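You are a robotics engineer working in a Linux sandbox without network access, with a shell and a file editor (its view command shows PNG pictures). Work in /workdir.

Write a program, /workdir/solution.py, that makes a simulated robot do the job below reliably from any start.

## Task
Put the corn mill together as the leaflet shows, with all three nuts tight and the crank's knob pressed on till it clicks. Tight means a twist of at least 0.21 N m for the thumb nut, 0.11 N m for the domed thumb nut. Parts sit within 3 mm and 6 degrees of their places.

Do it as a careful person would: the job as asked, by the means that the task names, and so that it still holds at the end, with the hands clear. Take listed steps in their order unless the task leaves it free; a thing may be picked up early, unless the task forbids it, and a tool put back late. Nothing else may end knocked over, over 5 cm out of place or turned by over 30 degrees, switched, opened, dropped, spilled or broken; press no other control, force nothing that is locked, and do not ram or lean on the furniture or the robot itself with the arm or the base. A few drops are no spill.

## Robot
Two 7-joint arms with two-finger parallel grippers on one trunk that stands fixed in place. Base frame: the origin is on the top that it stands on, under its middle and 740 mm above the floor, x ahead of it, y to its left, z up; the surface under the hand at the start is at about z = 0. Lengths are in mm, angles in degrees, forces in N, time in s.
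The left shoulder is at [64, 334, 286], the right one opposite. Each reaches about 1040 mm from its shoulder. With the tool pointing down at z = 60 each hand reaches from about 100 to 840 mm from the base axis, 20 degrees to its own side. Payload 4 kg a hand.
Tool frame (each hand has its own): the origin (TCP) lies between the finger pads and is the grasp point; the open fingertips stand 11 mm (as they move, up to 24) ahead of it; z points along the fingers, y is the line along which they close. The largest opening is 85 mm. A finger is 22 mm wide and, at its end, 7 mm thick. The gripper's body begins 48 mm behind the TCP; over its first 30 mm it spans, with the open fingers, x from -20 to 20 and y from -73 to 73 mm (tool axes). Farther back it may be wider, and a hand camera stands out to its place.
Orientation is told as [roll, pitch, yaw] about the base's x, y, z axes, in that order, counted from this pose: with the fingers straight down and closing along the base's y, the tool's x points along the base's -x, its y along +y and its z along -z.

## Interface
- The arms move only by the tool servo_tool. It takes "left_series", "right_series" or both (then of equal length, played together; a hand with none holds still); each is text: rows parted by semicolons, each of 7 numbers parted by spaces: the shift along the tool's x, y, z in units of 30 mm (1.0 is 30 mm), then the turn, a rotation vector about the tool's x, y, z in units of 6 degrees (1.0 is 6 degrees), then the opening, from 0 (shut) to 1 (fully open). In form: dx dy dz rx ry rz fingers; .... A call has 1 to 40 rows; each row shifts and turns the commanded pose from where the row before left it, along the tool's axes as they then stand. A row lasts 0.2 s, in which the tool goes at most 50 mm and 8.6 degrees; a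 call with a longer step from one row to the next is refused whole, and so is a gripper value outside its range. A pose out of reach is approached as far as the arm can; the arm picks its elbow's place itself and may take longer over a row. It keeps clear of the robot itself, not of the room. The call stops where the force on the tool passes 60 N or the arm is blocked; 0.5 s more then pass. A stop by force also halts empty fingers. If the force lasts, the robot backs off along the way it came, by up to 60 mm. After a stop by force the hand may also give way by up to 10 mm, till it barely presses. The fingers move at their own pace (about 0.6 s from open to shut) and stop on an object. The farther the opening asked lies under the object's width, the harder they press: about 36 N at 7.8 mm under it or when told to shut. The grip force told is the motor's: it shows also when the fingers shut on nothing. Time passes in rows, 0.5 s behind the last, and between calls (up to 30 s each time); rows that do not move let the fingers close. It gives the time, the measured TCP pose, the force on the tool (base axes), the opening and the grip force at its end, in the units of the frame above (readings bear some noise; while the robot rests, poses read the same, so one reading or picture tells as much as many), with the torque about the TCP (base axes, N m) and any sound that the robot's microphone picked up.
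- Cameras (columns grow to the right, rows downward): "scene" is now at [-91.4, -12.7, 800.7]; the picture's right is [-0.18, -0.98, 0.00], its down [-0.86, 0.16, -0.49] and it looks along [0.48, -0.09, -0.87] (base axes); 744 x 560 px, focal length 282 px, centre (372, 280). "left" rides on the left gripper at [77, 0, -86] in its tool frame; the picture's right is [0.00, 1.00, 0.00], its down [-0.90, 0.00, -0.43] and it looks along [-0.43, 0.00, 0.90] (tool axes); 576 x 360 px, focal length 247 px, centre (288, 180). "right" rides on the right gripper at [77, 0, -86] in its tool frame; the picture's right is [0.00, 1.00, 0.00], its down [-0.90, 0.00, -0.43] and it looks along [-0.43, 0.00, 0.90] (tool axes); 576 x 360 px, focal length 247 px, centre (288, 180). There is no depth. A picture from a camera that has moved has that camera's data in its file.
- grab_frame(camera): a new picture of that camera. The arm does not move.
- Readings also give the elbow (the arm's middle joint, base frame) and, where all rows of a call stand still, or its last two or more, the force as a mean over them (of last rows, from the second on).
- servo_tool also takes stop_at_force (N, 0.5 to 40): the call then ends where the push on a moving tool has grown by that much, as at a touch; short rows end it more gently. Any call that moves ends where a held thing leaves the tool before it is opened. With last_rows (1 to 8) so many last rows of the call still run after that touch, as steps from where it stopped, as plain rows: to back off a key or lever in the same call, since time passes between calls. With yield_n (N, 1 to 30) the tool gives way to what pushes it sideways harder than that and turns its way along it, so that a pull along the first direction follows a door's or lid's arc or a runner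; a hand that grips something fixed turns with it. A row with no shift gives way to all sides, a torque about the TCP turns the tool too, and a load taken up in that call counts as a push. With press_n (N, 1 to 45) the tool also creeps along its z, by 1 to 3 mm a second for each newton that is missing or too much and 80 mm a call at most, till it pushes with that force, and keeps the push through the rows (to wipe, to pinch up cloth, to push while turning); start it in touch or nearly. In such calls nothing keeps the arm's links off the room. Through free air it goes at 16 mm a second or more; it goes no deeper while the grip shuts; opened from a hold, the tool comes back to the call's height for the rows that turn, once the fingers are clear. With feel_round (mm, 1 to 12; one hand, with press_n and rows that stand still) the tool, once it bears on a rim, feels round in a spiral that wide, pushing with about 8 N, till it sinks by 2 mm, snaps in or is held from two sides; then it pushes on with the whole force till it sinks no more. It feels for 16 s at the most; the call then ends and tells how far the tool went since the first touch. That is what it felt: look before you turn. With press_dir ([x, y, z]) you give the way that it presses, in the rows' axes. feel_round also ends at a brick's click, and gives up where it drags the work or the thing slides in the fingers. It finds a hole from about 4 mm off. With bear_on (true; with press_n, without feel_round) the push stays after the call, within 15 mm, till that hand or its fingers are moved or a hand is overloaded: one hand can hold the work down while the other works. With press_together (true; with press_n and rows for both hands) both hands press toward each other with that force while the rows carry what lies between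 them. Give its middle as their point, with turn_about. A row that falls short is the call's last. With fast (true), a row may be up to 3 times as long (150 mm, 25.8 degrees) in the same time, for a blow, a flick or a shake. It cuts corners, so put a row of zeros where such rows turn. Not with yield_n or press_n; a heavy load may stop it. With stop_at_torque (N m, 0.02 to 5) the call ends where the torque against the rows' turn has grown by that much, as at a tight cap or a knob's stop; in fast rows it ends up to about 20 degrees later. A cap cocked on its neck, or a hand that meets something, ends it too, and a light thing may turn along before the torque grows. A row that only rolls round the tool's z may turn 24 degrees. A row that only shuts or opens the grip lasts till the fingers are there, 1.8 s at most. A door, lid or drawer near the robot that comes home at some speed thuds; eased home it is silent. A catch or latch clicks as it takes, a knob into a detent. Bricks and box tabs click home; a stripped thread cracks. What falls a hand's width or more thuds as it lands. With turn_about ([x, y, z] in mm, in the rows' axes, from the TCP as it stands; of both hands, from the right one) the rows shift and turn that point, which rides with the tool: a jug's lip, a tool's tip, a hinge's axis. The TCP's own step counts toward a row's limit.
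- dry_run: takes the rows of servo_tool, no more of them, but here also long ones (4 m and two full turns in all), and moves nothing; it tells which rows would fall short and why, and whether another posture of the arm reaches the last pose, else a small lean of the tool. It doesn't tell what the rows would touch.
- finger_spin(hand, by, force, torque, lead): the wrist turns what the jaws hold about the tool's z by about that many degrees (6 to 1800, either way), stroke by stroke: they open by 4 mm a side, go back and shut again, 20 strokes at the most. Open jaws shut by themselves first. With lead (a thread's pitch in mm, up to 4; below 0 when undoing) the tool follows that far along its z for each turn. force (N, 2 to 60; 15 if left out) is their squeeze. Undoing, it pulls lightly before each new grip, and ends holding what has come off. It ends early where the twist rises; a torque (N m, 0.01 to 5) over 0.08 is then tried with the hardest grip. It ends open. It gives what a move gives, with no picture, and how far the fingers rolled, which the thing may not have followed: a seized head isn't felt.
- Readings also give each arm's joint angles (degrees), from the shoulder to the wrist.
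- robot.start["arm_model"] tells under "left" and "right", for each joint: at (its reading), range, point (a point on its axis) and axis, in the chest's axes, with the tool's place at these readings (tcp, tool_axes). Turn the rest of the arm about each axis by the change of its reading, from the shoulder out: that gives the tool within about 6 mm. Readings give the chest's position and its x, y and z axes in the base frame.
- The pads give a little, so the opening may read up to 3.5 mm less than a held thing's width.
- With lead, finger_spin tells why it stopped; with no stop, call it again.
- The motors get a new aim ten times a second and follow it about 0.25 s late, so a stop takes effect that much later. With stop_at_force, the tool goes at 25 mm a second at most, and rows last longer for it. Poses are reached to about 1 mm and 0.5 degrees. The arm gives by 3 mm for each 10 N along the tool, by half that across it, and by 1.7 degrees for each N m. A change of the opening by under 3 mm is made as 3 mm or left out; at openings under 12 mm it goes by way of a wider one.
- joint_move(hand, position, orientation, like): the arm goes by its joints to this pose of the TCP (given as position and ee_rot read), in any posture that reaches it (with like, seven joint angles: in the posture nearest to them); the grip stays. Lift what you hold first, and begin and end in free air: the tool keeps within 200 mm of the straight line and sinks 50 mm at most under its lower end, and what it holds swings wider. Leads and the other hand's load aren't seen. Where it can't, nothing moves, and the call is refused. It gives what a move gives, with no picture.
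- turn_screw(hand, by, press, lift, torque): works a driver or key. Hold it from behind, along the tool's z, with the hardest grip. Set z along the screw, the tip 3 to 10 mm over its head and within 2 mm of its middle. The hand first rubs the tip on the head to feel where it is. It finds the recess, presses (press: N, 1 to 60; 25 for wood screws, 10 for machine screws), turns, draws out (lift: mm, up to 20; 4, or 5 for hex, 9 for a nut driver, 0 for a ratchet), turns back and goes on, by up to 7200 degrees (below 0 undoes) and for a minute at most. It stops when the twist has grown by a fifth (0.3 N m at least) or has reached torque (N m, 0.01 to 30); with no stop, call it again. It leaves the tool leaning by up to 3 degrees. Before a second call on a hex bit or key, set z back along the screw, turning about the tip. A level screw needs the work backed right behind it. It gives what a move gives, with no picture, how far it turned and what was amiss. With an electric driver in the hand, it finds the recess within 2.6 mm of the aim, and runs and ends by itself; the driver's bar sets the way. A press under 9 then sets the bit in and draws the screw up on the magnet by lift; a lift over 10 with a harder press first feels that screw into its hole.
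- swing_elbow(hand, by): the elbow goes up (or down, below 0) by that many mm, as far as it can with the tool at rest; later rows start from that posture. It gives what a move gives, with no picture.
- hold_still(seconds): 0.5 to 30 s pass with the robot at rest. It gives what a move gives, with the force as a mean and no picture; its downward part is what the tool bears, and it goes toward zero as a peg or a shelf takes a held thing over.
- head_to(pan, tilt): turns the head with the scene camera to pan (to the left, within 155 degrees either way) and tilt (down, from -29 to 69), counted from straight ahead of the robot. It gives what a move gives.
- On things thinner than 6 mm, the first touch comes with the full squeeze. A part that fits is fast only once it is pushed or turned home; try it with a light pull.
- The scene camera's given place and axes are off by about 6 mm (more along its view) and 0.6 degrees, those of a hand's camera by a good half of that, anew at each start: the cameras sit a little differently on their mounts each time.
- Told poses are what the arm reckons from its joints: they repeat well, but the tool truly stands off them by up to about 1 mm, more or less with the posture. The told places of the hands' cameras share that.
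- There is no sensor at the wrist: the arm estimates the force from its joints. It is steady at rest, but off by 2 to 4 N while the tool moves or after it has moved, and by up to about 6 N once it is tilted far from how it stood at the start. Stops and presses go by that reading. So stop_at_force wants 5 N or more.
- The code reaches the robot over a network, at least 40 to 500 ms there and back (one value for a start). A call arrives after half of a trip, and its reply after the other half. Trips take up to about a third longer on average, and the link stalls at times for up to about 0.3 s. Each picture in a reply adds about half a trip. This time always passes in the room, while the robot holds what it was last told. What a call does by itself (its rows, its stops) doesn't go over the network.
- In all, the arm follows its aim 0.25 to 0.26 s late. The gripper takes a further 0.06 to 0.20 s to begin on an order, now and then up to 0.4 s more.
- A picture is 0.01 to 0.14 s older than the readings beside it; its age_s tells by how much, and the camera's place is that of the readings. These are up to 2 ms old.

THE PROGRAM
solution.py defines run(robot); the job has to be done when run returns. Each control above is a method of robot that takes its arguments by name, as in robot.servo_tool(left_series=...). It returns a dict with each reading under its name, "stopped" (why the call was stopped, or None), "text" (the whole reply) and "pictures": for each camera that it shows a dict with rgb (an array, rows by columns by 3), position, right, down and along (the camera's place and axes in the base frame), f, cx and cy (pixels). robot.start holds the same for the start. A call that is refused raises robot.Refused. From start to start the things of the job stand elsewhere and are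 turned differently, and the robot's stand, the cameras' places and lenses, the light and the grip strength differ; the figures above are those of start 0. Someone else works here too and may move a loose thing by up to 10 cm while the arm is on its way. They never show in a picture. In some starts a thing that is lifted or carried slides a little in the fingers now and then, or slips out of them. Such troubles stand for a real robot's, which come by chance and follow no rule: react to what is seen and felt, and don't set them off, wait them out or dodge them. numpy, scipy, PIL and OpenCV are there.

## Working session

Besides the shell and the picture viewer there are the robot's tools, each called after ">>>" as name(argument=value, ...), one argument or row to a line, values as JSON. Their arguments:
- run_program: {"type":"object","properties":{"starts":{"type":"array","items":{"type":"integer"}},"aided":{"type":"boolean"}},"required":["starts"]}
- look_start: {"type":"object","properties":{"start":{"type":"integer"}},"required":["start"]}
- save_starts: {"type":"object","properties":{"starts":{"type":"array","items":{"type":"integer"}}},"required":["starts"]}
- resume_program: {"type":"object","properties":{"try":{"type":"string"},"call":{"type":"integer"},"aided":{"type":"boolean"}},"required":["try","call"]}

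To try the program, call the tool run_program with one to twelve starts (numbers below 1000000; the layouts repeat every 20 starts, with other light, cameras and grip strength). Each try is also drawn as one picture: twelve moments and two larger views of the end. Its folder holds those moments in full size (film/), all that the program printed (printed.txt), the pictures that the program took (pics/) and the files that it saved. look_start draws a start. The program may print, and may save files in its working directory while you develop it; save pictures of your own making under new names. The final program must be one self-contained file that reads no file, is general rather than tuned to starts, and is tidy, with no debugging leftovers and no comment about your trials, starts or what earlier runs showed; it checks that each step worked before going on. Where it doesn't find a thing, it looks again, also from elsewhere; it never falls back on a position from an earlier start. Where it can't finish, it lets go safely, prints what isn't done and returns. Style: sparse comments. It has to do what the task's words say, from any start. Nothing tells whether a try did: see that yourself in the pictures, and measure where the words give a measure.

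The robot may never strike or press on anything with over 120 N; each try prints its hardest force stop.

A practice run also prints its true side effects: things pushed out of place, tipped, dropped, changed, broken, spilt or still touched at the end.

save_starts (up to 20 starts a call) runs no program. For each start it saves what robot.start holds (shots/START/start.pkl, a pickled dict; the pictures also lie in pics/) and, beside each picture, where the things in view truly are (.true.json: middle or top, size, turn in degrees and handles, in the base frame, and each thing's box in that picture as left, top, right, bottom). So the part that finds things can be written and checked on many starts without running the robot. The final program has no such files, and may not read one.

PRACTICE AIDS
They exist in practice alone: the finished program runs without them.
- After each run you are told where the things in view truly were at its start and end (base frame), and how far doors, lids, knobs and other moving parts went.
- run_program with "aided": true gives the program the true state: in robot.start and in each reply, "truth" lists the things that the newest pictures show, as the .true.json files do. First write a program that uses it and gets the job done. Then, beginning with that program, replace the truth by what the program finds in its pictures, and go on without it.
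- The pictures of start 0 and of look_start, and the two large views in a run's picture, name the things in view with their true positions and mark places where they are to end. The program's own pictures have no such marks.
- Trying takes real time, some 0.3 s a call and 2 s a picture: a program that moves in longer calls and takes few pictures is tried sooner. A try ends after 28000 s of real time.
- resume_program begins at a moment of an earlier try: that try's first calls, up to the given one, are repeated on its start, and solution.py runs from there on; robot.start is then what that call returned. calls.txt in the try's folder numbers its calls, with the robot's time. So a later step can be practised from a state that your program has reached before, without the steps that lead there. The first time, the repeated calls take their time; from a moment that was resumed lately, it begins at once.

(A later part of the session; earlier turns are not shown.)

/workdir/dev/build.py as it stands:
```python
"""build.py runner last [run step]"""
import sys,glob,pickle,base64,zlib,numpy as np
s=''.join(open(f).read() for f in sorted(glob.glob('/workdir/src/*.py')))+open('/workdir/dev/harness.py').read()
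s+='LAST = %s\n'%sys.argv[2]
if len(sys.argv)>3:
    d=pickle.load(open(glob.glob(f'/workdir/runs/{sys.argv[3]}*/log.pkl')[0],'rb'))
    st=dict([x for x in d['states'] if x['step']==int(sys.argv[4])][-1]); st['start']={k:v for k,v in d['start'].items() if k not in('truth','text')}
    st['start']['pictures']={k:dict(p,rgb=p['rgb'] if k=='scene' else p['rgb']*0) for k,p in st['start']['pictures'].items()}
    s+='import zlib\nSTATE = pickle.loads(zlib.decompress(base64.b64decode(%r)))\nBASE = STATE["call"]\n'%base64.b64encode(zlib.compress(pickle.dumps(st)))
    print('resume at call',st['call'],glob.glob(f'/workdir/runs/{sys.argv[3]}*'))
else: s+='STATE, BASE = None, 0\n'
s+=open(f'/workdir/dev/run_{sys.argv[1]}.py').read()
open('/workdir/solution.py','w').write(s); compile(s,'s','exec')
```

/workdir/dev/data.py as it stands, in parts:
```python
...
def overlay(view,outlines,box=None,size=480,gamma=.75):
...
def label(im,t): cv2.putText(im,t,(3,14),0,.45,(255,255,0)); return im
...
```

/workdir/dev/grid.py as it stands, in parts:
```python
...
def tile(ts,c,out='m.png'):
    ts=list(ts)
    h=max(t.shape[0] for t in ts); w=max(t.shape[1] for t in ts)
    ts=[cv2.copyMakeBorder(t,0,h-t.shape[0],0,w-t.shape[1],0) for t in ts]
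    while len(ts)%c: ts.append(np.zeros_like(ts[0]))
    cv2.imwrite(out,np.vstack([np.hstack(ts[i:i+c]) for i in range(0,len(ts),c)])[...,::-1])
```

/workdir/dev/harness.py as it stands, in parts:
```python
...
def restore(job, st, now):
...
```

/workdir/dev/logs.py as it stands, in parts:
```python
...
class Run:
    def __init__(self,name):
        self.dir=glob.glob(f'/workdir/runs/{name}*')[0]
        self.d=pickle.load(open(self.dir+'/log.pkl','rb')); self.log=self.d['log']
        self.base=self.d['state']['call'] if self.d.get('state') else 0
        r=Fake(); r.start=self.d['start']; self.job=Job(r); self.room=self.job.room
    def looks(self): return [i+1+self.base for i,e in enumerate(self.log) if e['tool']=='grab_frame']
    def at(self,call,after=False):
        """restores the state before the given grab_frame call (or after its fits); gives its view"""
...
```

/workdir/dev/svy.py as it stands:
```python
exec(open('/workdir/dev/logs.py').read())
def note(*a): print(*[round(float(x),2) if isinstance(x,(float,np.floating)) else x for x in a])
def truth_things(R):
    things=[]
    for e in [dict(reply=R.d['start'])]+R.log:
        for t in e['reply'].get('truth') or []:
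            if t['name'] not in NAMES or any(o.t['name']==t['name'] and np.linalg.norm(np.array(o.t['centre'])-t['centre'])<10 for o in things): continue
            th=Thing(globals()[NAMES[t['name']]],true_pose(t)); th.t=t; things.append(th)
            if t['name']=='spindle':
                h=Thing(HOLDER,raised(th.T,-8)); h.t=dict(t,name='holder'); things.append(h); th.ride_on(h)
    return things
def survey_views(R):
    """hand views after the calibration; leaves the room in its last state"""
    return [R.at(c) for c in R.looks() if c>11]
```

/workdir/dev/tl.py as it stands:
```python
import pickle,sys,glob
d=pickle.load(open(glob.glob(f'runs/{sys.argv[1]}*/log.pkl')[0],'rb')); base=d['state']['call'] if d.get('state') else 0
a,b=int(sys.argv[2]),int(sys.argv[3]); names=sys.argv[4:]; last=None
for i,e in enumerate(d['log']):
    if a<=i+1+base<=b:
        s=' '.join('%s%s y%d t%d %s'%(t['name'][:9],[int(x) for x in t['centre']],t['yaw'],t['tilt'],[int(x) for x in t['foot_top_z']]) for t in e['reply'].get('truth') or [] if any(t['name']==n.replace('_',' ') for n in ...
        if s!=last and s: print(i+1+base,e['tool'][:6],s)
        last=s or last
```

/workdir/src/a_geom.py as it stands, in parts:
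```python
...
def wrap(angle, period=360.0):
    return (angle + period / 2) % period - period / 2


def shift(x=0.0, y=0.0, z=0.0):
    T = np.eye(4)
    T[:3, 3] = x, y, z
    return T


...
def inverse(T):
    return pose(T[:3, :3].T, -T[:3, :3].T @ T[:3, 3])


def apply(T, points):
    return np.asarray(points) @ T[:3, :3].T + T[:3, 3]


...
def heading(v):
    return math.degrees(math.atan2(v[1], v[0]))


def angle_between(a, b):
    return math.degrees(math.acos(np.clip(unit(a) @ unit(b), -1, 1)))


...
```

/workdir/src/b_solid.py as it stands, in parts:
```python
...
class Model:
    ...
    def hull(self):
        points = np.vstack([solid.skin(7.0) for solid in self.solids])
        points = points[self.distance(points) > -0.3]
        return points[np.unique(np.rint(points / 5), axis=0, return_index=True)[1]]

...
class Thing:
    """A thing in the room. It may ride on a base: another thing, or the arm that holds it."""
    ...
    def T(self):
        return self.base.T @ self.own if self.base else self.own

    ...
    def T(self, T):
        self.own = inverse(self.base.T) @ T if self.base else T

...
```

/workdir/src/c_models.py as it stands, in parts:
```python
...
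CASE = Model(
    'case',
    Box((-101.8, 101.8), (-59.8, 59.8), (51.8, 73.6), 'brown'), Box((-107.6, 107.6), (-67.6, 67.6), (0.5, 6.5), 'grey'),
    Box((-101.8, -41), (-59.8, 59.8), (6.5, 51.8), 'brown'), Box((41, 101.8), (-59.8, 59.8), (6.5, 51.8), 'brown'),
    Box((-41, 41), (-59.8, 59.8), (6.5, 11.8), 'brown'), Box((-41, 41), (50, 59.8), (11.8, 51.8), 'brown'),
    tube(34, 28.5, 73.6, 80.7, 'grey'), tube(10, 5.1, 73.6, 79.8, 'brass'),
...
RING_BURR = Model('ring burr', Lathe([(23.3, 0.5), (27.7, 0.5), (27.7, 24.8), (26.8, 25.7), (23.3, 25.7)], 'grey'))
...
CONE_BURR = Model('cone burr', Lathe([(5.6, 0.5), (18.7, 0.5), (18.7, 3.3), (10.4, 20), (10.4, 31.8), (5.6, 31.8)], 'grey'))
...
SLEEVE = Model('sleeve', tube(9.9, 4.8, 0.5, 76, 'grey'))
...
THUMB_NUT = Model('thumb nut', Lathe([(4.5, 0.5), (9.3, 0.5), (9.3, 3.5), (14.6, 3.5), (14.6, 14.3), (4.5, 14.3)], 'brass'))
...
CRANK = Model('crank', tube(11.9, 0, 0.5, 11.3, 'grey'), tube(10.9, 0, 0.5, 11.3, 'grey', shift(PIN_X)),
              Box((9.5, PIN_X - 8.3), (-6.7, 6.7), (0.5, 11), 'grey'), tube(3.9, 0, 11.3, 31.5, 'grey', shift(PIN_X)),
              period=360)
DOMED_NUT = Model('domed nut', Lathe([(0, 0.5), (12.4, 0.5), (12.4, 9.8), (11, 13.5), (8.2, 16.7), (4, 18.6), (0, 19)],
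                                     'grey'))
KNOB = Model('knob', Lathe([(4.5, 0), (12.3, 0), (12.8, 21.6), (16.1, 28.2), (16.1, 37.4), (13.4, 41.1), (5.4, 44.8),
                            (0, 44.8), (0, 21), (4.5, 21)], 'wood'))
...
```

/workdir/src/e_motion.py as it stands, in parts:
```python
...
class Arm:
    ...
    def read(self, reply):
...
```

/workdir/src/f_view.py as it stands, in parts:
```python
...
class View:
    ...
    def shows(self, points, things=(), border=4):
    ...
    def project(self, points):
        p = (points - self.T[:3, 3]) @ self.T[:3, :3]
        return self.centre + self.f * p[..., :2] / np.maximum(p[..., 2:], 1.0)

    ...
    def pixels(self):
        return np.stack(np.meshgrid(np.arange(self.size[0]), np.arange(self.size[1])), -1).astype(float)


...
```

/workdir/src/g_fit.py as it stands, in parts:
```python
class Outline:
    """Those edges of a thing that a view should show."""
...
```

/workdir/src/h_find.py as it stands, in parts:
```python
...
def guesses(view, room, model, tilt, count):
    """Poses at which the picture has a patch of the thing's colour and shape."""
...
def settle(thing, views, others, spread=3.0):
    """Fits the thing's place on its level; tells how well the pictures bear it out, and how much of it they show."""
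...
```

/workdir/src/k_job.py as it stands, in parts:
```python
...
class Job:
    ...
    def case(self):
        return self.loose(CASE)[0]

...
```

>>> run_program(
  starts=[0,1,2,4,9,10,11,12],
  aided=true,
)

```text
start 0: the program ran to its end; ended at 134 s after 49 calls; force stops 0; side effects: none; picture: runs/013_start0/film.png
truly, at the start (base frame, mm): corn mill case middle [357.0, -110.0, 88.0], turned 163.0 degrees; meal drawer middle [201.0, 141.0, 22.0], turned 153.0 degrees; ring burr middle [569.0, 269.0, 13.0], turned -39.0 degrees; spindle middle [287.0, 338.0, 84.0], turned -64.0 degrees; cone burr middle [351.0, 259.0, 16.0], turned -48.0 degrees; hopper middle [422.0, 103.0, 29.0], turned -154.0 degrees; bridge middle [425.0, -459.0, 6.0], turned -6.0 degrees; brass bush middle [207.0, -322.0, 12.0], turned 102.0 degrees; crank middle [320.0, -362.0, 16.0], turned 149.0 degrees; sleeve middle [449.0, 219.0, 38.0], turned -91.0 degrees; sleeve middle [407.0, 334.0, 38.0], turned -100.0 degrees; thumb nut middle [154.0, -329.0, 8.0], turned 38.0 degrees; thumb nut middle [258.0, -463.0, 8.0], turned -56.0 degrees; crank knob middle [253.0, -253.0, 15.0], turned -2.0 degrees; leaflet middle [620.0, -20.0, 133.0], turned -87.0 degrees
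truly, at the end (base frame, mm): corn mill case middle [357.0, -110.0, 88.0], turned 163.0 degrees; meal drawer middle [201.0, 141.0, 22.0], turned 153.0 degrees; ring burr middle [569.0, 269.0, 13.0], turned -39.0 degrees; spindle middle [287.0, 338.0, 84.0], turned -64.0 degrees; cone burr middle [351.0, 259.0, 16.0], turned -48.0 degrees; hopper middle [422.0, 103.0, 29.0], turned -154.0 degrees; bridge middle [425.0, -459.0, 6.0], turned -6.0 degrees; brass bush middle [207.0, -322.0, 12.0], turned 102.0 degrees; setting ring middle [133.0, -428.0, 8.0], turned 69.0 degrees; crank middle [320.0, -362.0, 16.0], turned 149.0 degrees; sleeve middle [449.0, 219.0, 38.0], turned -91.0 degrees; sleeve middle [407.0, 334.0, 38.0], turned -100.0 degrees; thumb nut middle [154.0, -329.0, 8.0], turned 38.0 degrees; thumb nut middle [258.0, -463.0, 8.0], turned -56.0 degrees; domed thumb nut middle [211.0, -593.0, 10.0], turned -108.0 degrees; crank knob middle [253.0, -253.0, 15.0], turned -2.0 degrees

start 1: the program ran to its end; ended at 236 s after 81 calls; force stops 0; side effects: none; picture: runs/013_start1/film.png
truly, at the start (base frame, mm): corn mill case middle [333.0, -94.0, 88.0], turned 20.0 degrees; meal drawer middle [241.0, 116.0, 22.0], turned -92.0 degrees; ring burr middle [285.0, 437.0, 13.0], turned 148.0 degrees; spindle middle [256.0, 287.0, 84.0], turned -106.0 degrees; cone burr middle [568.0, 242.0, 16.0], turned 53.0 degrees; hopper middle [401.0, 97.0, 29.0], turned -75.0 degrees; bridge middle [504.0, -390.0, 6.0], turned -3.0 degrees; brass bush middle [304.0, -358.0, 12.0], turned -53.0 degrees; setting ring middle [378.0, -481.0, 8.0], turned 179.0 degrees; crank middle [469.0, -568.0, 16.0], turned -2.0 degrees; sleeve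 middle [501.0, 187.0, 38.0], turned -78.0 degrees; sleeve middle [314.0, 216.0, 38.0], turned -60.0 degrees; thumb nut middle [144.0, -121.0, 8.0], turned 124.0 degrees; thumb nut middle [170.0, 17.0, 8.0], turned 130.0 degrees; crank knob middle [168.0, -274.0, 15.0], turned 134.0 degrees; leaflet middle [579.0, -85.0, 133.0], turned -90.0 degrees
truly, at the end (base frame, mm): corn mill case middle [333.0, -94.0, 88.0], turned 20.0 degrees; meal drawer middle [241.0, 116.0, 22.0], turned -92.0 degrees; ring burr middle [285.0, 437.0, 13.0], turned 148.0 degrees; spindle middle [256.0, 287.0, 84.0], turned -106.0 degrees; cone burr middle [568.0, 242.0, 16.0], turned 53.0 degrees; hopper middle [401.0, 97.0, 29.0], turned -75.0 degrees; bridge middle [504.0, -390.0, 6.0], turned -3.0 degrees; brass bush middle [304.0, -358.0, 12.0], turned -53.0 degrees; setting ring middle [378.0, -481.0, 8.0], turned 179.0 degrees; crank middle [469.0, -568.0, 16.0], turned -2.0 degrees; sleeve middle [501.0, 187.0, 38.0], turned -78.0 degrees; sleeve middle [314.0, 216.0, 38.0], turned -60.0 degrees; thumb nut middle [144.0, -121.0, 8.0], turned 124.0 degrees; thumb nut middle [170.0, 17.0, 8.0], turned 130.0 degrees; domed thumb nut middle [176.0, -533.0, 10.0], turned 173.0 degrees; crank knob middle [168.0, -274.0, 15.0], turned 134.0 degrees

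start 2: the program ran to its end; ended at 162 s after 72 calls; force stops 0; side effects: none; picture: runs/013_start2/film.png
truly, at the start (base frame, mm): corn mill case middle [390.0, 111.0, 88.0], turned -88.0 degrees; meal drawer middle [139.0, 195.0, 22.0], turned 173.0 degrees; ring burr middle [170.0, 399.0, 13.0], turned -47.0 degrees; spindle middle [258.0, 468.0, 84.0], turned -75.0 degrees; cone burr middle [584.0, 448.0, 16.0], turned 105.0 degrees; hopper middle [351.0, 338.0, 29.0], turned -67.0 degrees; bridge middle [421.0, -235.0, 6.0], turned -70.0 degrees; brass bush middle [119.0, 78.0, 12.0], turned 124.0 degrees; setting ring middle [376.0, -60.0, 8.0], turned -16.0 degrees; crank middle [295.0, -181.0, 16.0], turned 49.0 degrees; sleeve middle [465.0, 427.0, 38.0], turned -76.0 degrees; sleeve middle [407.0, 519.0, 38.0], turned -90.0 degrees; thumb nut middle [183.0, -326.0, 8.0], turned -9.0 degrees; thumb nut middle [244.0, 66.0, 8.0], turned -9.0 degrees; domed thumb nut middle [151.0, -384.0, 10.0], turned -11.0 degrees; crank knob middle [80.0, -247.0, 15.0], turned -95.0 degrees
truly, at the end (base frame, mm): corn mill case middle [390.0, 111.0, 88.0], turned -88.0 degrees; meal drawer middle [139.0, 195.0, 22.0], turned 173.0 degrees; ring burr middle [170.0, 399.0, 13.0], turned -47.0 degrees; spindle middle [258.0, 468.0, 84.0], turned -75.0 degrees; cone burr middle [584.0, 448.0, 16.0], turned 105.0 degrees; hopper middle [351.0, 338.0, 29.0], turned -67.0 degrees; bridge middle [421.0, -235.0, 6.0], turned -70.0 degrees; brass bush middle [119.0, 78.0, 12.0], turned 124.0 degrees; setting ring middle [376.0, -60.0, 8.0], turned -16.0 degrees; crank middle [295.0, -181.0, 16.0], turned 49.0 degrees; sleeve middle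 [465.0, 427.0, 38.0], turned -76.0 degrees; sleeve middle [407.0, 519.0, 38.0], turned -90.0 degrees; thumb nut middle [183.0, -326.0, 8.0], turned -9.0 degrees; thumb nut middle [244.0, 66.0, 8.0], turned -9.0 degrees; domed thumb nut middle [151.0, -384.0, 10.0], turned -11.0 degrees; crank knob middle [80.0, -247.0, 15.0], turned -95.0 degrees

start 4: the program ran to its end; ended at 103 s after 38 calls; force stops 0; side effects: none; picture: runs/013_start4/film.png
truly, at the start (base frame, mm): corn mill case middle [362.0, 33.0, 88.0], turned -95.0 degrees; meal drawer middle [233.0, 233.0, 22.0], turned -82.0 degrees; ring burr middle [467.0, 439.0, 13.0], turned 173.0 degrees; spindle middle [210.0, 342.0, 84.0], turned -55.0 degrees; cone burr middle [391.0, 279.0, 16.0], turned 155.0 degrees; hopper middle [135.0, 82.0, 29.0], turned 71.0 degrees; bridge middle [504.0, -285.0, 6.0], turned -167.0 degrees; brass bush middle [284.0, -292.0, 12.0], turned -4.0 degrees; setting ring middle [302.0, -347.0, 8.0], turned 149.0 degrees; crank middle [212.0, -60.0, 16.0], turned -70.0 degrees; sleeve middle [468.0, 358.0, 38.0], turned -97.0 degrees; sleeve middle [393.0, 352.0, 38.0], turned -84.0 degrees; thumb nut middle [266.0, -153.0, 8.0], turned 121.0 degrees; thumb nut middle [139.0, -44.0, 8.0], turned -15.0 degrees; domed thumb nut middle [64.0, -135.0, 10.0], turned 69.0 degrees; crank knob middle [381.0, -382.0, 15.0], turned -98.0 degrees
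truly, at the end (base frame, mm): corn mill case middle [362.0, 33.0, 88.0], turned -95.0 degrees; meal drawer middle [233.0, 233.0, 22.0], turned -82.0 degrees; ring burr middle [467.0, 439.0, 13.0], turned 173.0 degrees; spindle middle [210.0, 342.0, 84.0], turned -55.0 degrees; cone burr middle [391.0, 279.0, 16.0], turned 155.0 degrees; hopper middle [135.0, 82.0, 29.0], turned 71.0 degrees; bridge middle [504.0, -285.0, 6.0], turned -167.0 degrees; brass bush middle [284.0, -292.0, 12.0], turned -4.0 degrees; setting ring middle [302.0, -347.0, 8.0], turned 149.0 degrees; crank middle [212.0, -60.0, 16.0], turned -70.0 degrees; sleeve middle [468.0, 358.0, 38.0], turned -97.0 degrees; sleeve middle [393.0, 352.0, 38.0], turned -84.0 degrees; thumb nut middle [266.0, -153.0, 8.0], turned 121.0 degrees; thumb nut middle [139.0, -44.0, 8.0], turned -15.0 degrees; domed thumb nut middle [64.0, -135.0, 10.0], turned 69.0 degrees; crank knob middle [381.0, -382.0, 15.0], turned -98.0 degrees

start 9: the program ran to its end; ended at 98 s after 34 calls; force stops 0; side effects: none; picture: runs/013_start9/film.png
truly, at the start (base frame, mm): corn mill case middle [419.0, 74.0, 88.0], turned -103.0 degrees; meal drawer middle [206.0, 137.0, 22.0], turned -83.0 degrees; ring burr middle [626.0, 344.0, 13.0], turned 146.0 degrees; spindle middle [221.0, 396.0, 84.0], turned -124.0 degrees; cone burr middle [339.0, 424.0, 16.0], turned 18.0 degrees; hopper middle [360.0, 279.0, 29.0], turned -77.0 degrees; bridge middle [549.0, -285.0, 6.0], turned -18.0 degrees; brass bush middle [217.0, -84.0, 12.0], turned -147.0 degrees; setting ring middle [407.0, -376.0, 8.0], turned 83.0 degrees; crank middle [384.0, -145.0, 16.0], turned 93.0 degrees; sleeve middle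 [458.0, 362.0, 38.0], turned -115.0 degrees; sleeve middle [501.0, 315.0, 38.0], turned -122.0 degrees; thumb nut middle [291.0, -16.0, 8.0], turned -22.0 degrees; thumb nut middle [468.0, -94.0, 8.0], turned 38.0 degrees; domed thumb nut middle [485.0, -149.0, 10.0], turned 129.0 degrees; leaflet middle [631.0, 59.0, 133.0], turned -91.0 degrees
truly, at the end (base frame, mm): corn mill case middle [419.0, 74.0, 88.0], turned -103.0 degrees; meal drawer middle [206.0, 137.0, 22.0], turned -83.0 degrees; ring burr middle [626.0, 344.0, 13.0], turned 146.0 degrees; spindle middle [221.0, 396.0, 84.0], turned -124.0 degrees; cone burr middle [339.0, 424.0, 16.0], turned 18.0 degrees; hopper middle [360.0, 279.0, 29.0], turned -77.0 degrees; bridge middle [549.0, -285.0, 6.0], turned -18.0 degrees; brass bush middle [217.0, -84.0, 12.0], turned -147.0 degrees; setting ring middle [407.0, -376.0, 8.0], turned 83.0 degrees; crank middle [384.0, -145.0, 16.0], turned 93.0 degrees; sleeve middle [458.0, 362.0, 38.0], turned -115.0 degrees; sleeve middle [501.0, 315.0, 38.0], turned -122.0 degrees; thumb nut middle [291.0, -16.0, 8.0], turned -22.0 degrees; thumb nut middle [468.0, -94.0, 8.0], turned 38.0 degrees; domed thumb nut middle [485.0, -149.0, 10.0], turned 129.0 degrees; crank knob middle [190.0, -407.0, 15.0], turned -104.0 degrees

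start 10: the program ran to its end; ended at 213 s after 59 calls; force stops 0; side effects: none; picture: runs/013_start10/film.png
truly, at the start (base frame, mm): corn mill case middle [269.0, -94.0, 88.0], turned 171.0 degrees; meal drawer middle [188.0, 93.0, 22.0], turned -125.0 degrees; ring burr middle [276.0, 417.0, 13.0], turned 105.0 degrees; spindle middle [282.0, 327.0, 84.0], turned -71.0 degrees; cone burr middle [403.0, 249.0, 16.0], turned 59.0 degrees; hopper middle [424.0, 90.0, 29.0], turned -109.0 degrees; bridge middle [405.0, -352.0, 6.0], turned -171.0 degrees; brass bush middle [599.0, -359.0, 12.0], turned -154.0 degrees; setting ring middle [185.0, -310.0, 8.0], turned -131.0 degrees; crank middle [333.0, -227.0, 16.0], turned -179.0 degrees; sleeve middle [550.0, 226.0, 38.0], turned -107.0 degrees; sleeve middle [371.0, 301.0, 38.0], turned -86.0 degrees; thumb nut middle [399.0, -436.0, 8.0], turned 168.0 degrees; thumb nut middle [358.0, -539.0, 8.0], turned -18.0 degrees; domed thumb nut middle [542.0, -439.0, 10.0], turned -72.0 degrees; leaflet middle [631.0, -74.0, 133.0], turned -88.0 degrees
truly, at the end (base frame, mm): corn mill case middle [269.0, -94.0, 88.0], turned 171.0 degrees; meal drawer middle [188.0, 93.0, 22.0], turned -125.0 degrees; ring burr middle [276.0, 417.0, 13.0], turned 105.0 degrees; spindle middle [282.0, 327.0, 84.0], turned -71.0 degrees; cone burr middle [403.0, 249.0, 16.0], turned 59.0 degrees; hopper middle [424.0, 90.0, 29.0], turned -109.0 degrees; bridge middle [405.0, -352.0, 6.0], turned -171.0 degrees; brass bush middle [599.0, -359.0, 12.0], turned -154.0 degrees; setting ring middle [185.0, -310.0, 8.0], turned -131.0 degrees; crank middle [333.0, -227.0, 16.0], turned -179.0 degrees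; sleeve middle [371.0, 301.0, 38.0], turned -86.0 degrees; thumb nut middle [399.0, -436.0, 8.0], turned 168.0 degrees; thumb nut middle [358.0, -539.0, 8.0], turned -18.0 degrees; domed thumb nut middle [542.0, -439.0, 10.0], turned -72.0 degrees; crank knob middle [177.0, -449.0, 15.0], turned 146.0 degrees; spindle holder middle [282.0, 327.0, 14.0], turned -71.0 degrees

start 11: the program ran to its end; ended at 99 s after 37 calls; force stops 0; side effects: none; picture: runs/013_start11/film.png
truly, at the start (base frame, mm): corn mill case middle [433.0, -4.0, 88.0], turned -90.0 degrees; meal drawer middle [160.0, 142.0, 22.0], turned 45.0 degrees; ring burr middle [538.0, 323.0, 13.0], turned -139.0 degrees; spindle middle [198.0, 315.0, 84.0], turned -126.0 degrees; cone burr middle [366.0, 154.0, 16.0], turned -167.0 degrees; hopper middle [184.0, -128.0, 29.0], turned 41.0 degrees; bridge middle [446.0, -481.0, 6.0], turned 101.0 degrees; brass bush middle [394.0, -230.0, 12.0], turned 38.0 degrees; setting ring middle [179.0, -329.0, 8.0], turned -75.0 degrees; crank middle [239.0, -573.0, 16.0], turned 178.0 degrees; sleeve middle [508.0, 197.0, 38.0], turned -125.0 degrees; sleeve middle [322.0, 225.0, 38.0], turned -66.0 degrees; thumb nut middle [313.0, -155.0, 8.0], turned 97.0 degrees; thumb nut middle [191.0, -383.0, 8.0], turned 97.0 degrees; domed thumb nut middle [453.0, -269.0, 10.0], turned 65.0 degrees; crank knob middle [293.0, -319.0, 15.0], turned -100.0 degrees
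truly, at the end (base frame, mm): corn mill case middle [433.0, -4.0, 88.0], turned -90.0 degrees; meal drawer middle [160.0, 142.0, 22.0], turned 45.0 degrees; ring burr middle [538.0, 323.0, 13.0], turned -139.0 degrees; spindle middle [198.0, 315.0, 84.0], turned -126.0 degrees; cone burr middle [366.0, 154.0, 16.0], turned -167.0 degrees; hopper middle [184.0, -128.0, 29.0], turned 41.0 degrees; bridge middle [446.0, -481.0, 6.0], turned 101.0 degrees; brass bush middle [394.0, -230.0, 12.0], turned 38.0 degrees; setting ring middle [179.0, -329.0, 8.0], turned -75.0 degrees; crank middle [239.0, -573.0, 16.0], turned 178.0 degrees; sleeve middle [508.0, 197.0, 38.0], turned -125.0 degrees; sleeve middle [322.0, 225.0, 38.0], turned -66.0 degrees; thumb nut middle [313.0, -155.0, 8.0], turned 97.0 degrees; thumb nut middle [191.0, -383.0, 8.0], turned 97.0 degrees; domed thumb nut middle [453.0, -269.0, 10.0], turned 65.0 degrees; crank knob middle [293.0, -319.0, 15.0], turned -100.0 degrees

start 12: the program ran to its end; ended at 172 s after 56 calls; force stops 0; side effects: none; picture: runs/013_start12/film.png
truly, at the start (base frame, mm): corn mill case middle [348.0, -176.0, 88.0], turned -81.0 degrees; meal drawer middle [137.0, 30.0, 22.0], turned 158.0 degrees; ring burr middle [299.0, 109.0, 13.0], turned 68.0 degrees; spindle middle [214.0, 297.0, 84.0], turned -106.0 degrees; cone burr middle [161.0, -167.0, 16.0], turned 54.0 degrees; hopper middle [407.0, 87.0, 29.0], turned -90.0 degrees; bridge middle [491.0, -481.0, 6.0], turned -98.0 degrees; brass bush middle [408.0, -519.0, 12.0], turned -147.0 degrees; setting ring middle [270.0, -337.0, 8.0], turned -36.0 degrees; crank middle [277.0, -493.0, 16.0], turned 84.0 degrees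; sleeve middle [490.0, 178.0, 38.0], turned -64.0 degrees; sleeve middle [299.0, 242.0, 38.0], turned -76.0 degrees; thumb nut middle [527.0, -627.0, 8.0], turned -69.0 degrees; thumb nut middle [162.0, -234.0, 8.0], turned -110.0 degrees; domed thumb nut middle [210.0, -287.0, 10.0], turned -82.0 degrees; crank knob middle [348.0, -348.0, 15.0], turned 27.0 degrees
truly, at the end (base frame, mm): corn mill case middle [348.0, -176.0, 88.0], turned -81.0 degrees; meal drawer middle [137.0, 30.0, 22.0], turned 158.0 degrees; ring burr middle [299.0, 109.0, 13.0], turned 68.0 degrees; spindle middle [214.0, 297.0, 84.0], turned -106.0 degrees; cone burr middle [161.0, -167.0, 16.0], turned 54.0 degrees; hopper middle [407.0, 87.0, 29.0], turned -90.0 degrees; bridge middle [491.0, -481.0, 6.0], turned -98.0 degrees; brass bush middle [408.0, -519.0, 12.0], turned -147.0 degrees; setting ring middle [270.0, -337.0, 8.0], turned -36.0 degrees; crank middle [277.0, -493.0, 16.0], turned 84.0 degrees; sleeve middle [490.0, 178.0, 38.0], turned -64.0 degrees; sleeve middle [299.0, 242.0, 38.0], turned -76.0 degrees; thumb nut middle [527.0, -627.0, 8.0], turned -69.0 degrees; thumb nut middle [162.0, -234.0, 8.0], turned -110.0 degrees; domed thumb nut middle [210.0, -287.0, 10.0], turned -82.0 degrees; crank knob middle [348.0, -348.0, 15.0], turned 27.0 degrees
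```

```bash
cd /workdir; export OMP_NUM_THREADS=1 OPENBLAS_NUM_THREADS=1; awk 'NR%6==1' /tmp/mon.txt | head -12
cat > dev/chk_survey.py <<'E'
exec(open('dev/svy.py').read())
for name in sys.argv[1:]:
    R=Run(name); things=truth_things(R); restore(R.job,R.d['states'][0],R.d['now']); out=[]
    for t in things:
        c=[f for f in R.room.things if f.model is t.model]
        if not c: out.append(t.name+' MISSING'); continue
        f=min(c,key=lambda f:np.linalg.norm(t.centre-f.centre)); e=np.linalg.norm(t.centre-f.centre)
        y=wrap(heading((inverse(t.T)@f.T)[:,0]),f.model.period) if f.model.period else angle_between(t.T[:3,2],f.T[:3,2])
        if e>2.5 or abs(y)>3: out.append('%s %.1f/%d'%(t.name,e,y))
    N=open(R.dir+'/notes.txt').read().split('\n')
    print(name,len(things),'; '.join(out),'|',[l.split('] ')[1][6:] for l in N if 'swept' in l or ' of 1' in l])
E
python dev/chk_survey.py 013_start{0,1,2,4,9,10,11,12}
```

```text
13:41:50 377 30  load 0.76
13:42:50 1127 156 156 156 156 125 125 87 83 30 16 16 16 16 15 15 14 14  load 0.50
13:43:51 1292 208 156 156 156 156 156 156 156 30 16 16 16 16 16 16 16 16  load 0.53
13:44:51 1685 245 244 243 242 240 197 156 156 30 16 16 16 16 16 16 16 16  load 2.70
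13:45:51 1369 288 268 262 253 156 30 16 16 16 16 16 16  load 3.20
13:46:51 1183 288 268 256 216 30 16 16 16 16  load 1.88
13:47:51 877 358 275 30 16 16 16  load 1.23
13:48:51 560 251 30 16  load 0.55
013_start0 18 case 1.1/179; leaflet 3.8/0; domed nut 4.8/0 | ['1713 10 39.62', '17 of 16']
013_start1 17 thumb nut 3.1/0 | ['1724 11 48.0', '16 of 16', '123 4 32.5', '17 of 16']
013_start2 17 case 0.2/179; knob 0.9/81 | ['1712 9 51.62', '17 of 16']
013_start4 17 case 0.9/179 | ['1716 9 49.62', '17 of 16']
013_start9 18 case 0.5/179; knob 0.6/78 | ['1718 9 50.0', '17 of 16']
013_start10 18 domed nut MISSING | ['1730 9 47.5', '16 of 16', '100 4 27.0', '16 of 16', '354 5 52.0', '16 of 16']
013_start11 17 case 0.7/179 | ['1714 9 48.75', '17 of 16']
013_start12 17 thumb nut 3.1/0 | ['1724 11 48.0', '16 of 16', '123 4 32.5', '17 of 16']
```

```bash
cd /workdir; export OMP_NUM_THREADS=1 OPENBLAS_NUM_THREADS=1
sed -i "s|self.dir=glob.glob(f'/workdir/runs/{name}\*')\[0\]|self.dir=sorted(glob.glob(f'/workdir/runs/{name}*'))[0]|" dev/logs.py
sed -i "s|glob.glob(f'runs/{sys.argv\[1\]}\*/log.pkl')\[0\]|f'runs/{sys.argv[1]}/log.pkl'|" dev/tl.py
sed -i "s|glob.glob(f'/workdir/runs/{sys.argv\[3\]}\*/log.pkl')\[0\]|f'/workdir/runs/{sys.argv[3]}/log.pkl'|" dev/build.py
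python dev/chk_survey.py 013_start1
cat > /tmp/a.py <<'E'
exec(open('dev/svy.py').read())
ims=[]
for name,m in (('013_start10',DOMED_NUT),('013_start0',DOMED_NUT),('013_start1',DOMED_NUT),('013_start12',DOMED_NUT),('013_start2',KNOB),('013_start9',KNOB)):
    R=Run(name); V=survey_views(R); things=truth_things(R); room=R.room
    th=[t for t in things if t.model is m][0]; known=[t for t in things if t is not th]; n=0
    for v in V:
        t=Thing(m,th.T); sc,sh=settle(t,[v],known,1.)
        if sh>.5 and n<3:
            n+=1; o=Outline(v,t,known)
            G=[Thing(m,T) for T in guesses(v,room,m,83*(m is KNOB),4)]
            g=[round(np.linalg.norm(g.centre-th.centre)) for g in G]
            px=o.pixels(); box=(px.min(0)-8,px.max(0)+8); a=overlay(v,[],box,size=200); im=overlay(v,[o],size=200); rgb=v.rgb; v.rgb=np.dstack([v.masks[m.look]]*3)
            ims+=[label(a,name[4:]+' %d'%np.linalg.norm(v.eye-t.centre)),label(im,'%.2f'%sc),label(overlay(v,[],box,size=200),str(g))]; v.rgb=rgb
    ims+=[ims[0]*0]*(3*(3-n))
tile(ims,9)
E
python /tmp/a.py
```

```text
013_start1 18 case 0.5/-179; leaflet 3.1/0; domed nut MISSING | ['1711 9 48.25', '15 of 16', '90 2 24.5', '16 of 16', '618 8 28.5', '16 of 16']
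```

View /workdir/m.png

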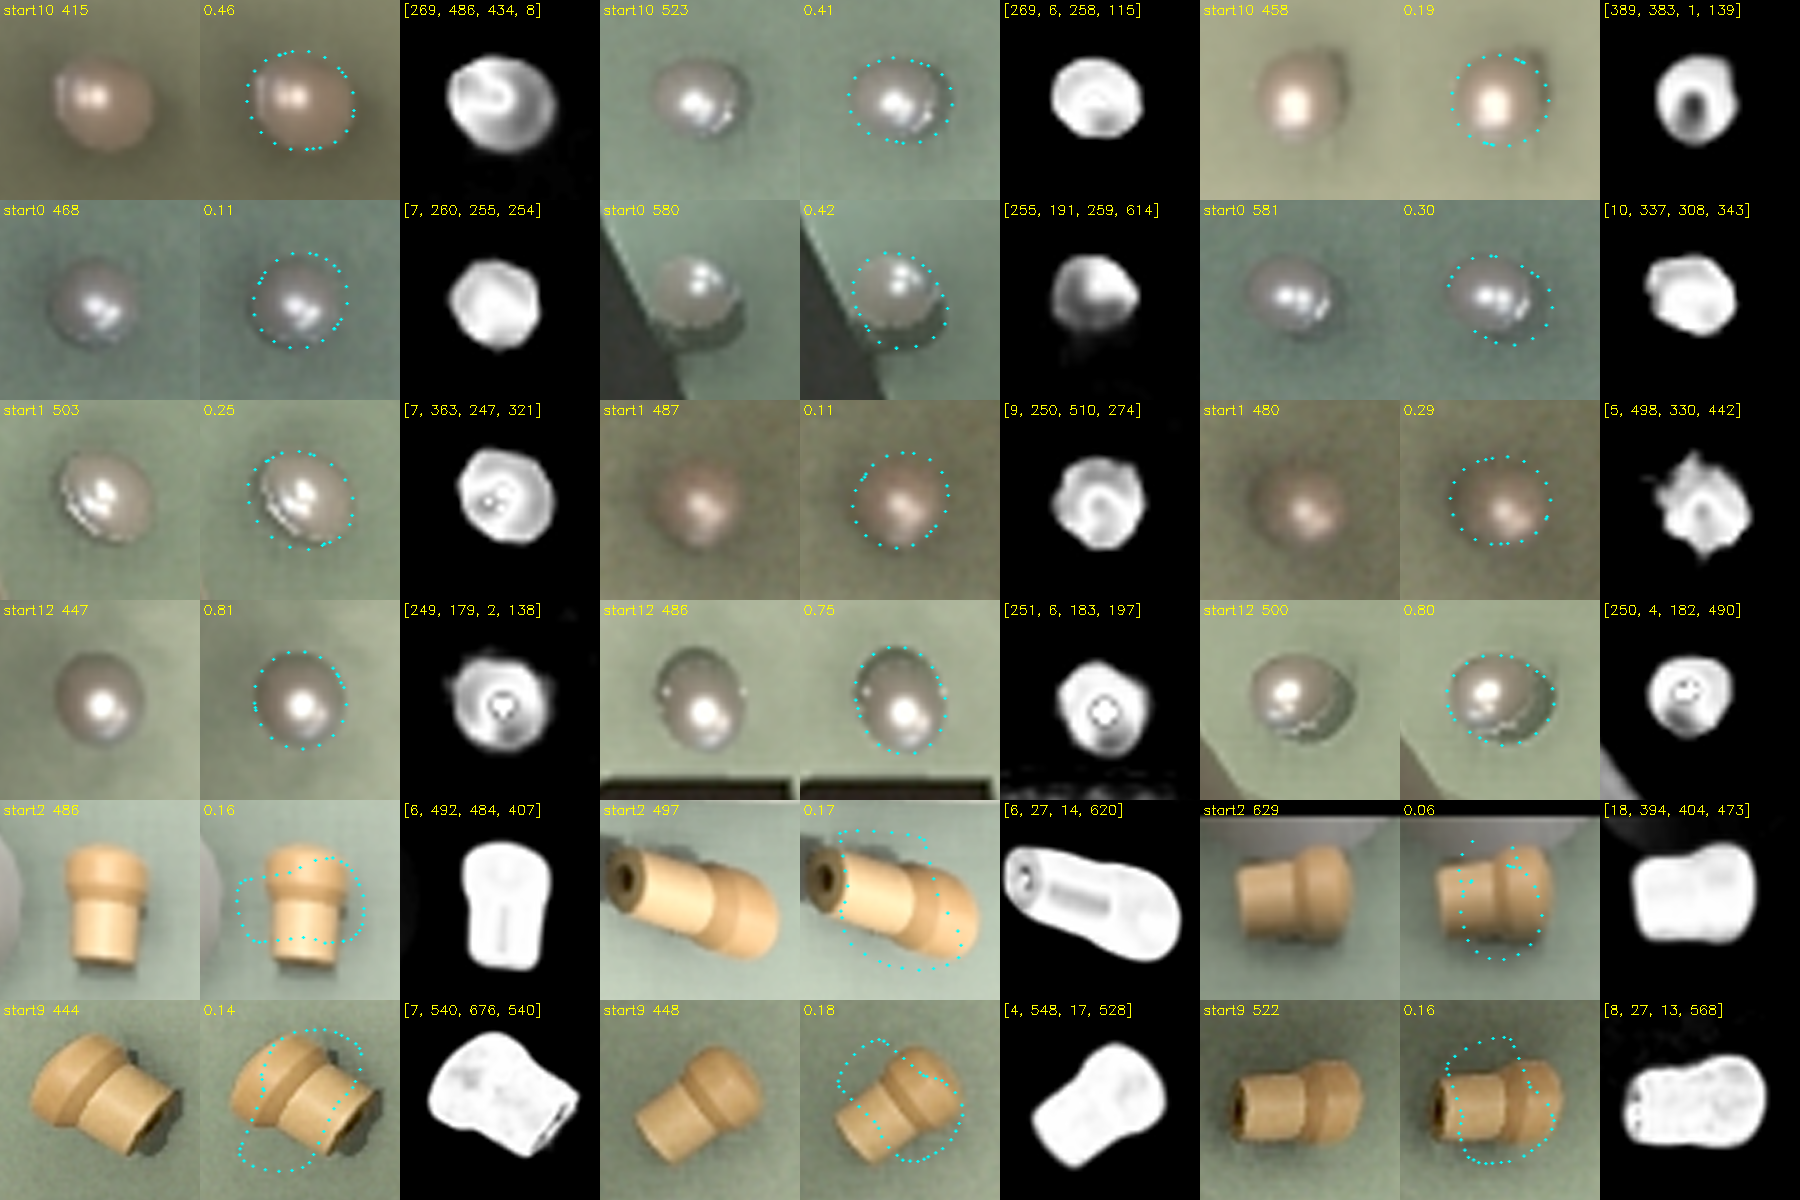

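```bash
cd /workdir; export OMP_NUM_THREADS=1 OPENBLAS_NUM_THREADS=1
cat > dev/t_boost.py <<'E'
exec(open('dev/svy.py').read())
import collections,copy
def boosted(k,sig,sat):
    def contrast(self):
        soft = self.soft(0.7)
        light = 8 * (cv2.GaussianBlur(soft.mean(2), (0, 0), 5) + 30)
        gx, gy = [cv2.Sobel(soft, -1, *d)/light[...,None] for d in ((1,0),(0,1))]
        xx, xy, yy = [np.mean(a * b, 2) for a, b in ((gx, gx), (gx, gy), (gy, gy))]
        if k:
            log=np.log(self.soft(sig)+15); c=(log[...,0]+log[...,2])/2-log[...,1]
            c=k*sat*np.tanh((c-np.percentile(c,25))/sat)
            cx,cy=cv2.Sobel(c,-1,1,0)/8,cv2.Sobel(c,-1,0,1)/8
            xx,xy,yy=xx+cx*cx,xy+cx*cy,yy+cy*cy
        across = [np.sqrt(np.abs(xx * c * c + 2 * xy * c * s + yy * s * s)) for c, s in self.DIRECTIONS.tolist()]
        return np.array([np.clip((a - 0.8 * across[i - 6]) * self.SCALE, 0, 65535) for i, a in enumerate(across)], np.uint16)
    return contrast
opts=[(0,1,1),(1.5,.8,.15),(3,.8,.15),(3,1.1,.15)]
res=collections.defaultdict(list)
for name in sys.argv[1:]:
    R=Run(name); V=survey_views(R); things=truth_things(R)
    for v in V:
        for o in opts:
            v.contrast=boosted(*o)(v)
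            for th in things:
                if th.model not in (DOMED_NUT,SLEEVE,CONE_BURR,RING_BURR,THUMB_NUT,CRANK) or np.linalg.norm(v.eye-th.centre)>520 or v.shows(apply(th.T,th.model.hull[::9])).mean()<.9: continue
                known=[t for t in things if t is not th]
                t=Thing(th.model,th.T); sc,sh=settle(t,[v],known,2.)
                d=Thing(th.model,shift(35,20)@th.T); ds,_=settle(d,[v],known,2.)
                if sh>.8: res[th.name,o].append((sc,np.linalg.norm(t.centre-th.centre),ds))
        del v.contrast
for k in sorted(res):
    a=np.array(res[k]); print(k,len(a),'score %.2f p10 %.2f err %.2f decoy %.2f p95 %.2f'%(a[:,0].mean(),np.percentile(a[:,0],10),a[:,1].mean(),a[:,2].mean(),np.percentile(a[:,2],95)))
E
python dev/t_boost.py 013_start{0,1,10,9,12} 012_start{5,7}
```

```text
('cone burr', (0, 1, 1)) 18 score 0.83 p10 0.77 err 1.16 decoy 0.08 p95 0.13
('cone burr', (1.5, 0.8, 0.15)) 18 score 0.84 p10 0.80 err 1.17 decoy 0.09 p95 0.17
('cone burr', (3, 0.8, 0.15)) 18 score 0.86 p10 0.82 err 1.17 decoy 0.11 p95 0.18
('cone burr', (3, 1.1, 0.15)) 18 score 0.86 p10 0.81 err 1.17 decoy 0.09 p95 0.17
('crank', (0, 1, 1)) 23 score 0.73 p10 0.64 err 1.17 decoy 0.08 p95 0.14
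('crank', (1.5, 0.8, 0.15)) 23 score 0.73 p10 0.65 err 1.18 decoy 0.08 p95 0.15
('crank', (3, 0.8, 0.15)) 23 score 0.74 p10 0.67 err 1.19 decoy 0.10 p95 0.19
('crank', (3, 1.1, 0.15)) 23 score 0.74 p10 0.67 err 1.18 decoy 0.09 p95 0.16
('domed nut', (0, 1, 1)) 23 score 0.54 p10 0.34 err 1.29 decoy 0.07 p95 0.20
('domed nut', (1.5, 0.8, 0.15)) 23 score 0.62 p10 0.42 err 1.18 decoy 0.07 p95 0.20
('domed nut', (3, 0.8, 0.15)) 23 score 0.67 p10 0.45 err 1.02 decoy 0.09 p95 0.23
('domed nut', (3, 1.1, 0.15)) 23 score 0.66 p10 0.42 err 1.09 decoy 0.07 p95 0.20
('ring burr', (0, 1, 1)) 15 score 0.70 p10 0.65 err 1.24 decoy 0.06 p95 0.12
('ring burr', (1.5, 0.8, 0.15)) 15 score 0.71 p10 0.64 err 1.24 decoy 0.06 p95 0.11
('ring burr', (3, 0.8, 0.15)) 15 score 0.71 p10 0.64 err 1.25 decoy 0.07 p95 0.12
('ring burr', (3, 1.1, 0.15)) 15 score 0.71 p10 0.64 err 1.26 decoy 0.06 p95 0.11
('sleeve', (0, 1, 1)) 42 score 0.76 p10 0.65 err 0.92 decoy 0.08 p95 0.24
('sleeve', (1.5, 0.8, 0.15)) 42 score 0.78 p10 0.69 err 0.91 decoy 0.09 p95 0.24
('sleeve', (3, 0.8, 0.15)) 42 score 0.80 p10 0.72 err 0.90 decoy 0.10 p95 0.26
('sleeve', (3, 1.1, 0.15)) 42 score 0.80 p10 0.72 err 0.90 decoy 0.09 p95 0.25
('thumb nut', (0, 1, 1)) 45 score 0.77 p10 0.70 err 1.37 decoy 0.07 p95 0.20
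('thumb nut', (1.5, 0.8, 0.15)) 45 score 0.76 p10 0.68 err 1.34 decoy 0.07 p95 0.18
('thumb nut', (3, 0.8, 0.15)) 45 score 0.75 p10 0.61 err 1.27 decoy 0.09 p95 0.23
('thumb nut', (3, 1.1, 0.15)) 45 score 0.74 p10 0.62 err 1.28 decoy 0.08 p95 0.21
```

```bash
cd /workdir; export OMP_NUM_THREADS=1 OPENBLAS_NUM_THREADS=1
python - <<'E'
s=open('src/f_view.py').read()
i,j=s.index('        soft = self.soft(0.7)\n'),s.index('        across = [')
s=s[:i]+'''        soft, log = self.soft(0.7), np.log(self.soft(0.9) + 15)
        tint = (log[..., 0] + log[..., 2]) / 2 - log[..., 1]
        tint = 0.45 * np.tanh((tint - np.percentile(tint, 25)) / 0.15)  # steel differs from the table only by this
        light = (cv2.GaussianBlur(soft.mean(2), (0, 0), 5)[..., None] + 30) * 3 ** 0.5
        gx, gy = [np.dstack([cv2.Sobel(soft, -1, *d) / light, cv2.Sobel(tint, -1, *d)]) / 8 for d in ((1, 0), (0, 1))]
        xx, xy, yy = [np.sum(a * b, 2) for a, b in ((gx, gx), (gx, gy), (gy, gy))]
'''+s[j:]
open('src/f_view.py','w').write(s)
E
cat > /tmp/a.py <<'E'
exec(open('dev/svy.py').read())
from grid import grid
ims=[]
for s in (0,1,2,4,9,10,11,12):
    R=Run(f'013_start{s}'); things=truth_things(R); case=[t for t in things if t.model is CASE][0]
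    for c in R.looks()[-2:]:
        v=R.at(c); e=apply(inverse(case.T),v.eye); side=np.sign(e[1])
        x,z=np.meshgrid(np.arange(-110,110,.5),np.arange(80,-5,-.5))
        P=apply(case.T,np.stack([-side*x,side*60+0*x,z],-1))
        im=cv2.remap(v.rgb,v.project(P).astype('f4'),None,cv2.INTER_CUBIC); im=(255*(im/255)**.7).astype('u1')
        for xx in (50,90): im[::6,(xx+110)*2]=(0,255,255)
        for zz in (20,40): im[(80-zz)*2,::6]=(0,255,255)
        ims.append(label(im,'%d %s'%(s,e.round())))
cv2.imwrite('m.png',np.vstack([np.hstack(ims[i:i+4]) for i in (0,4,8,12)])[...,::-1])
E
python /tmp/a.py
```

```text
(no output)
```

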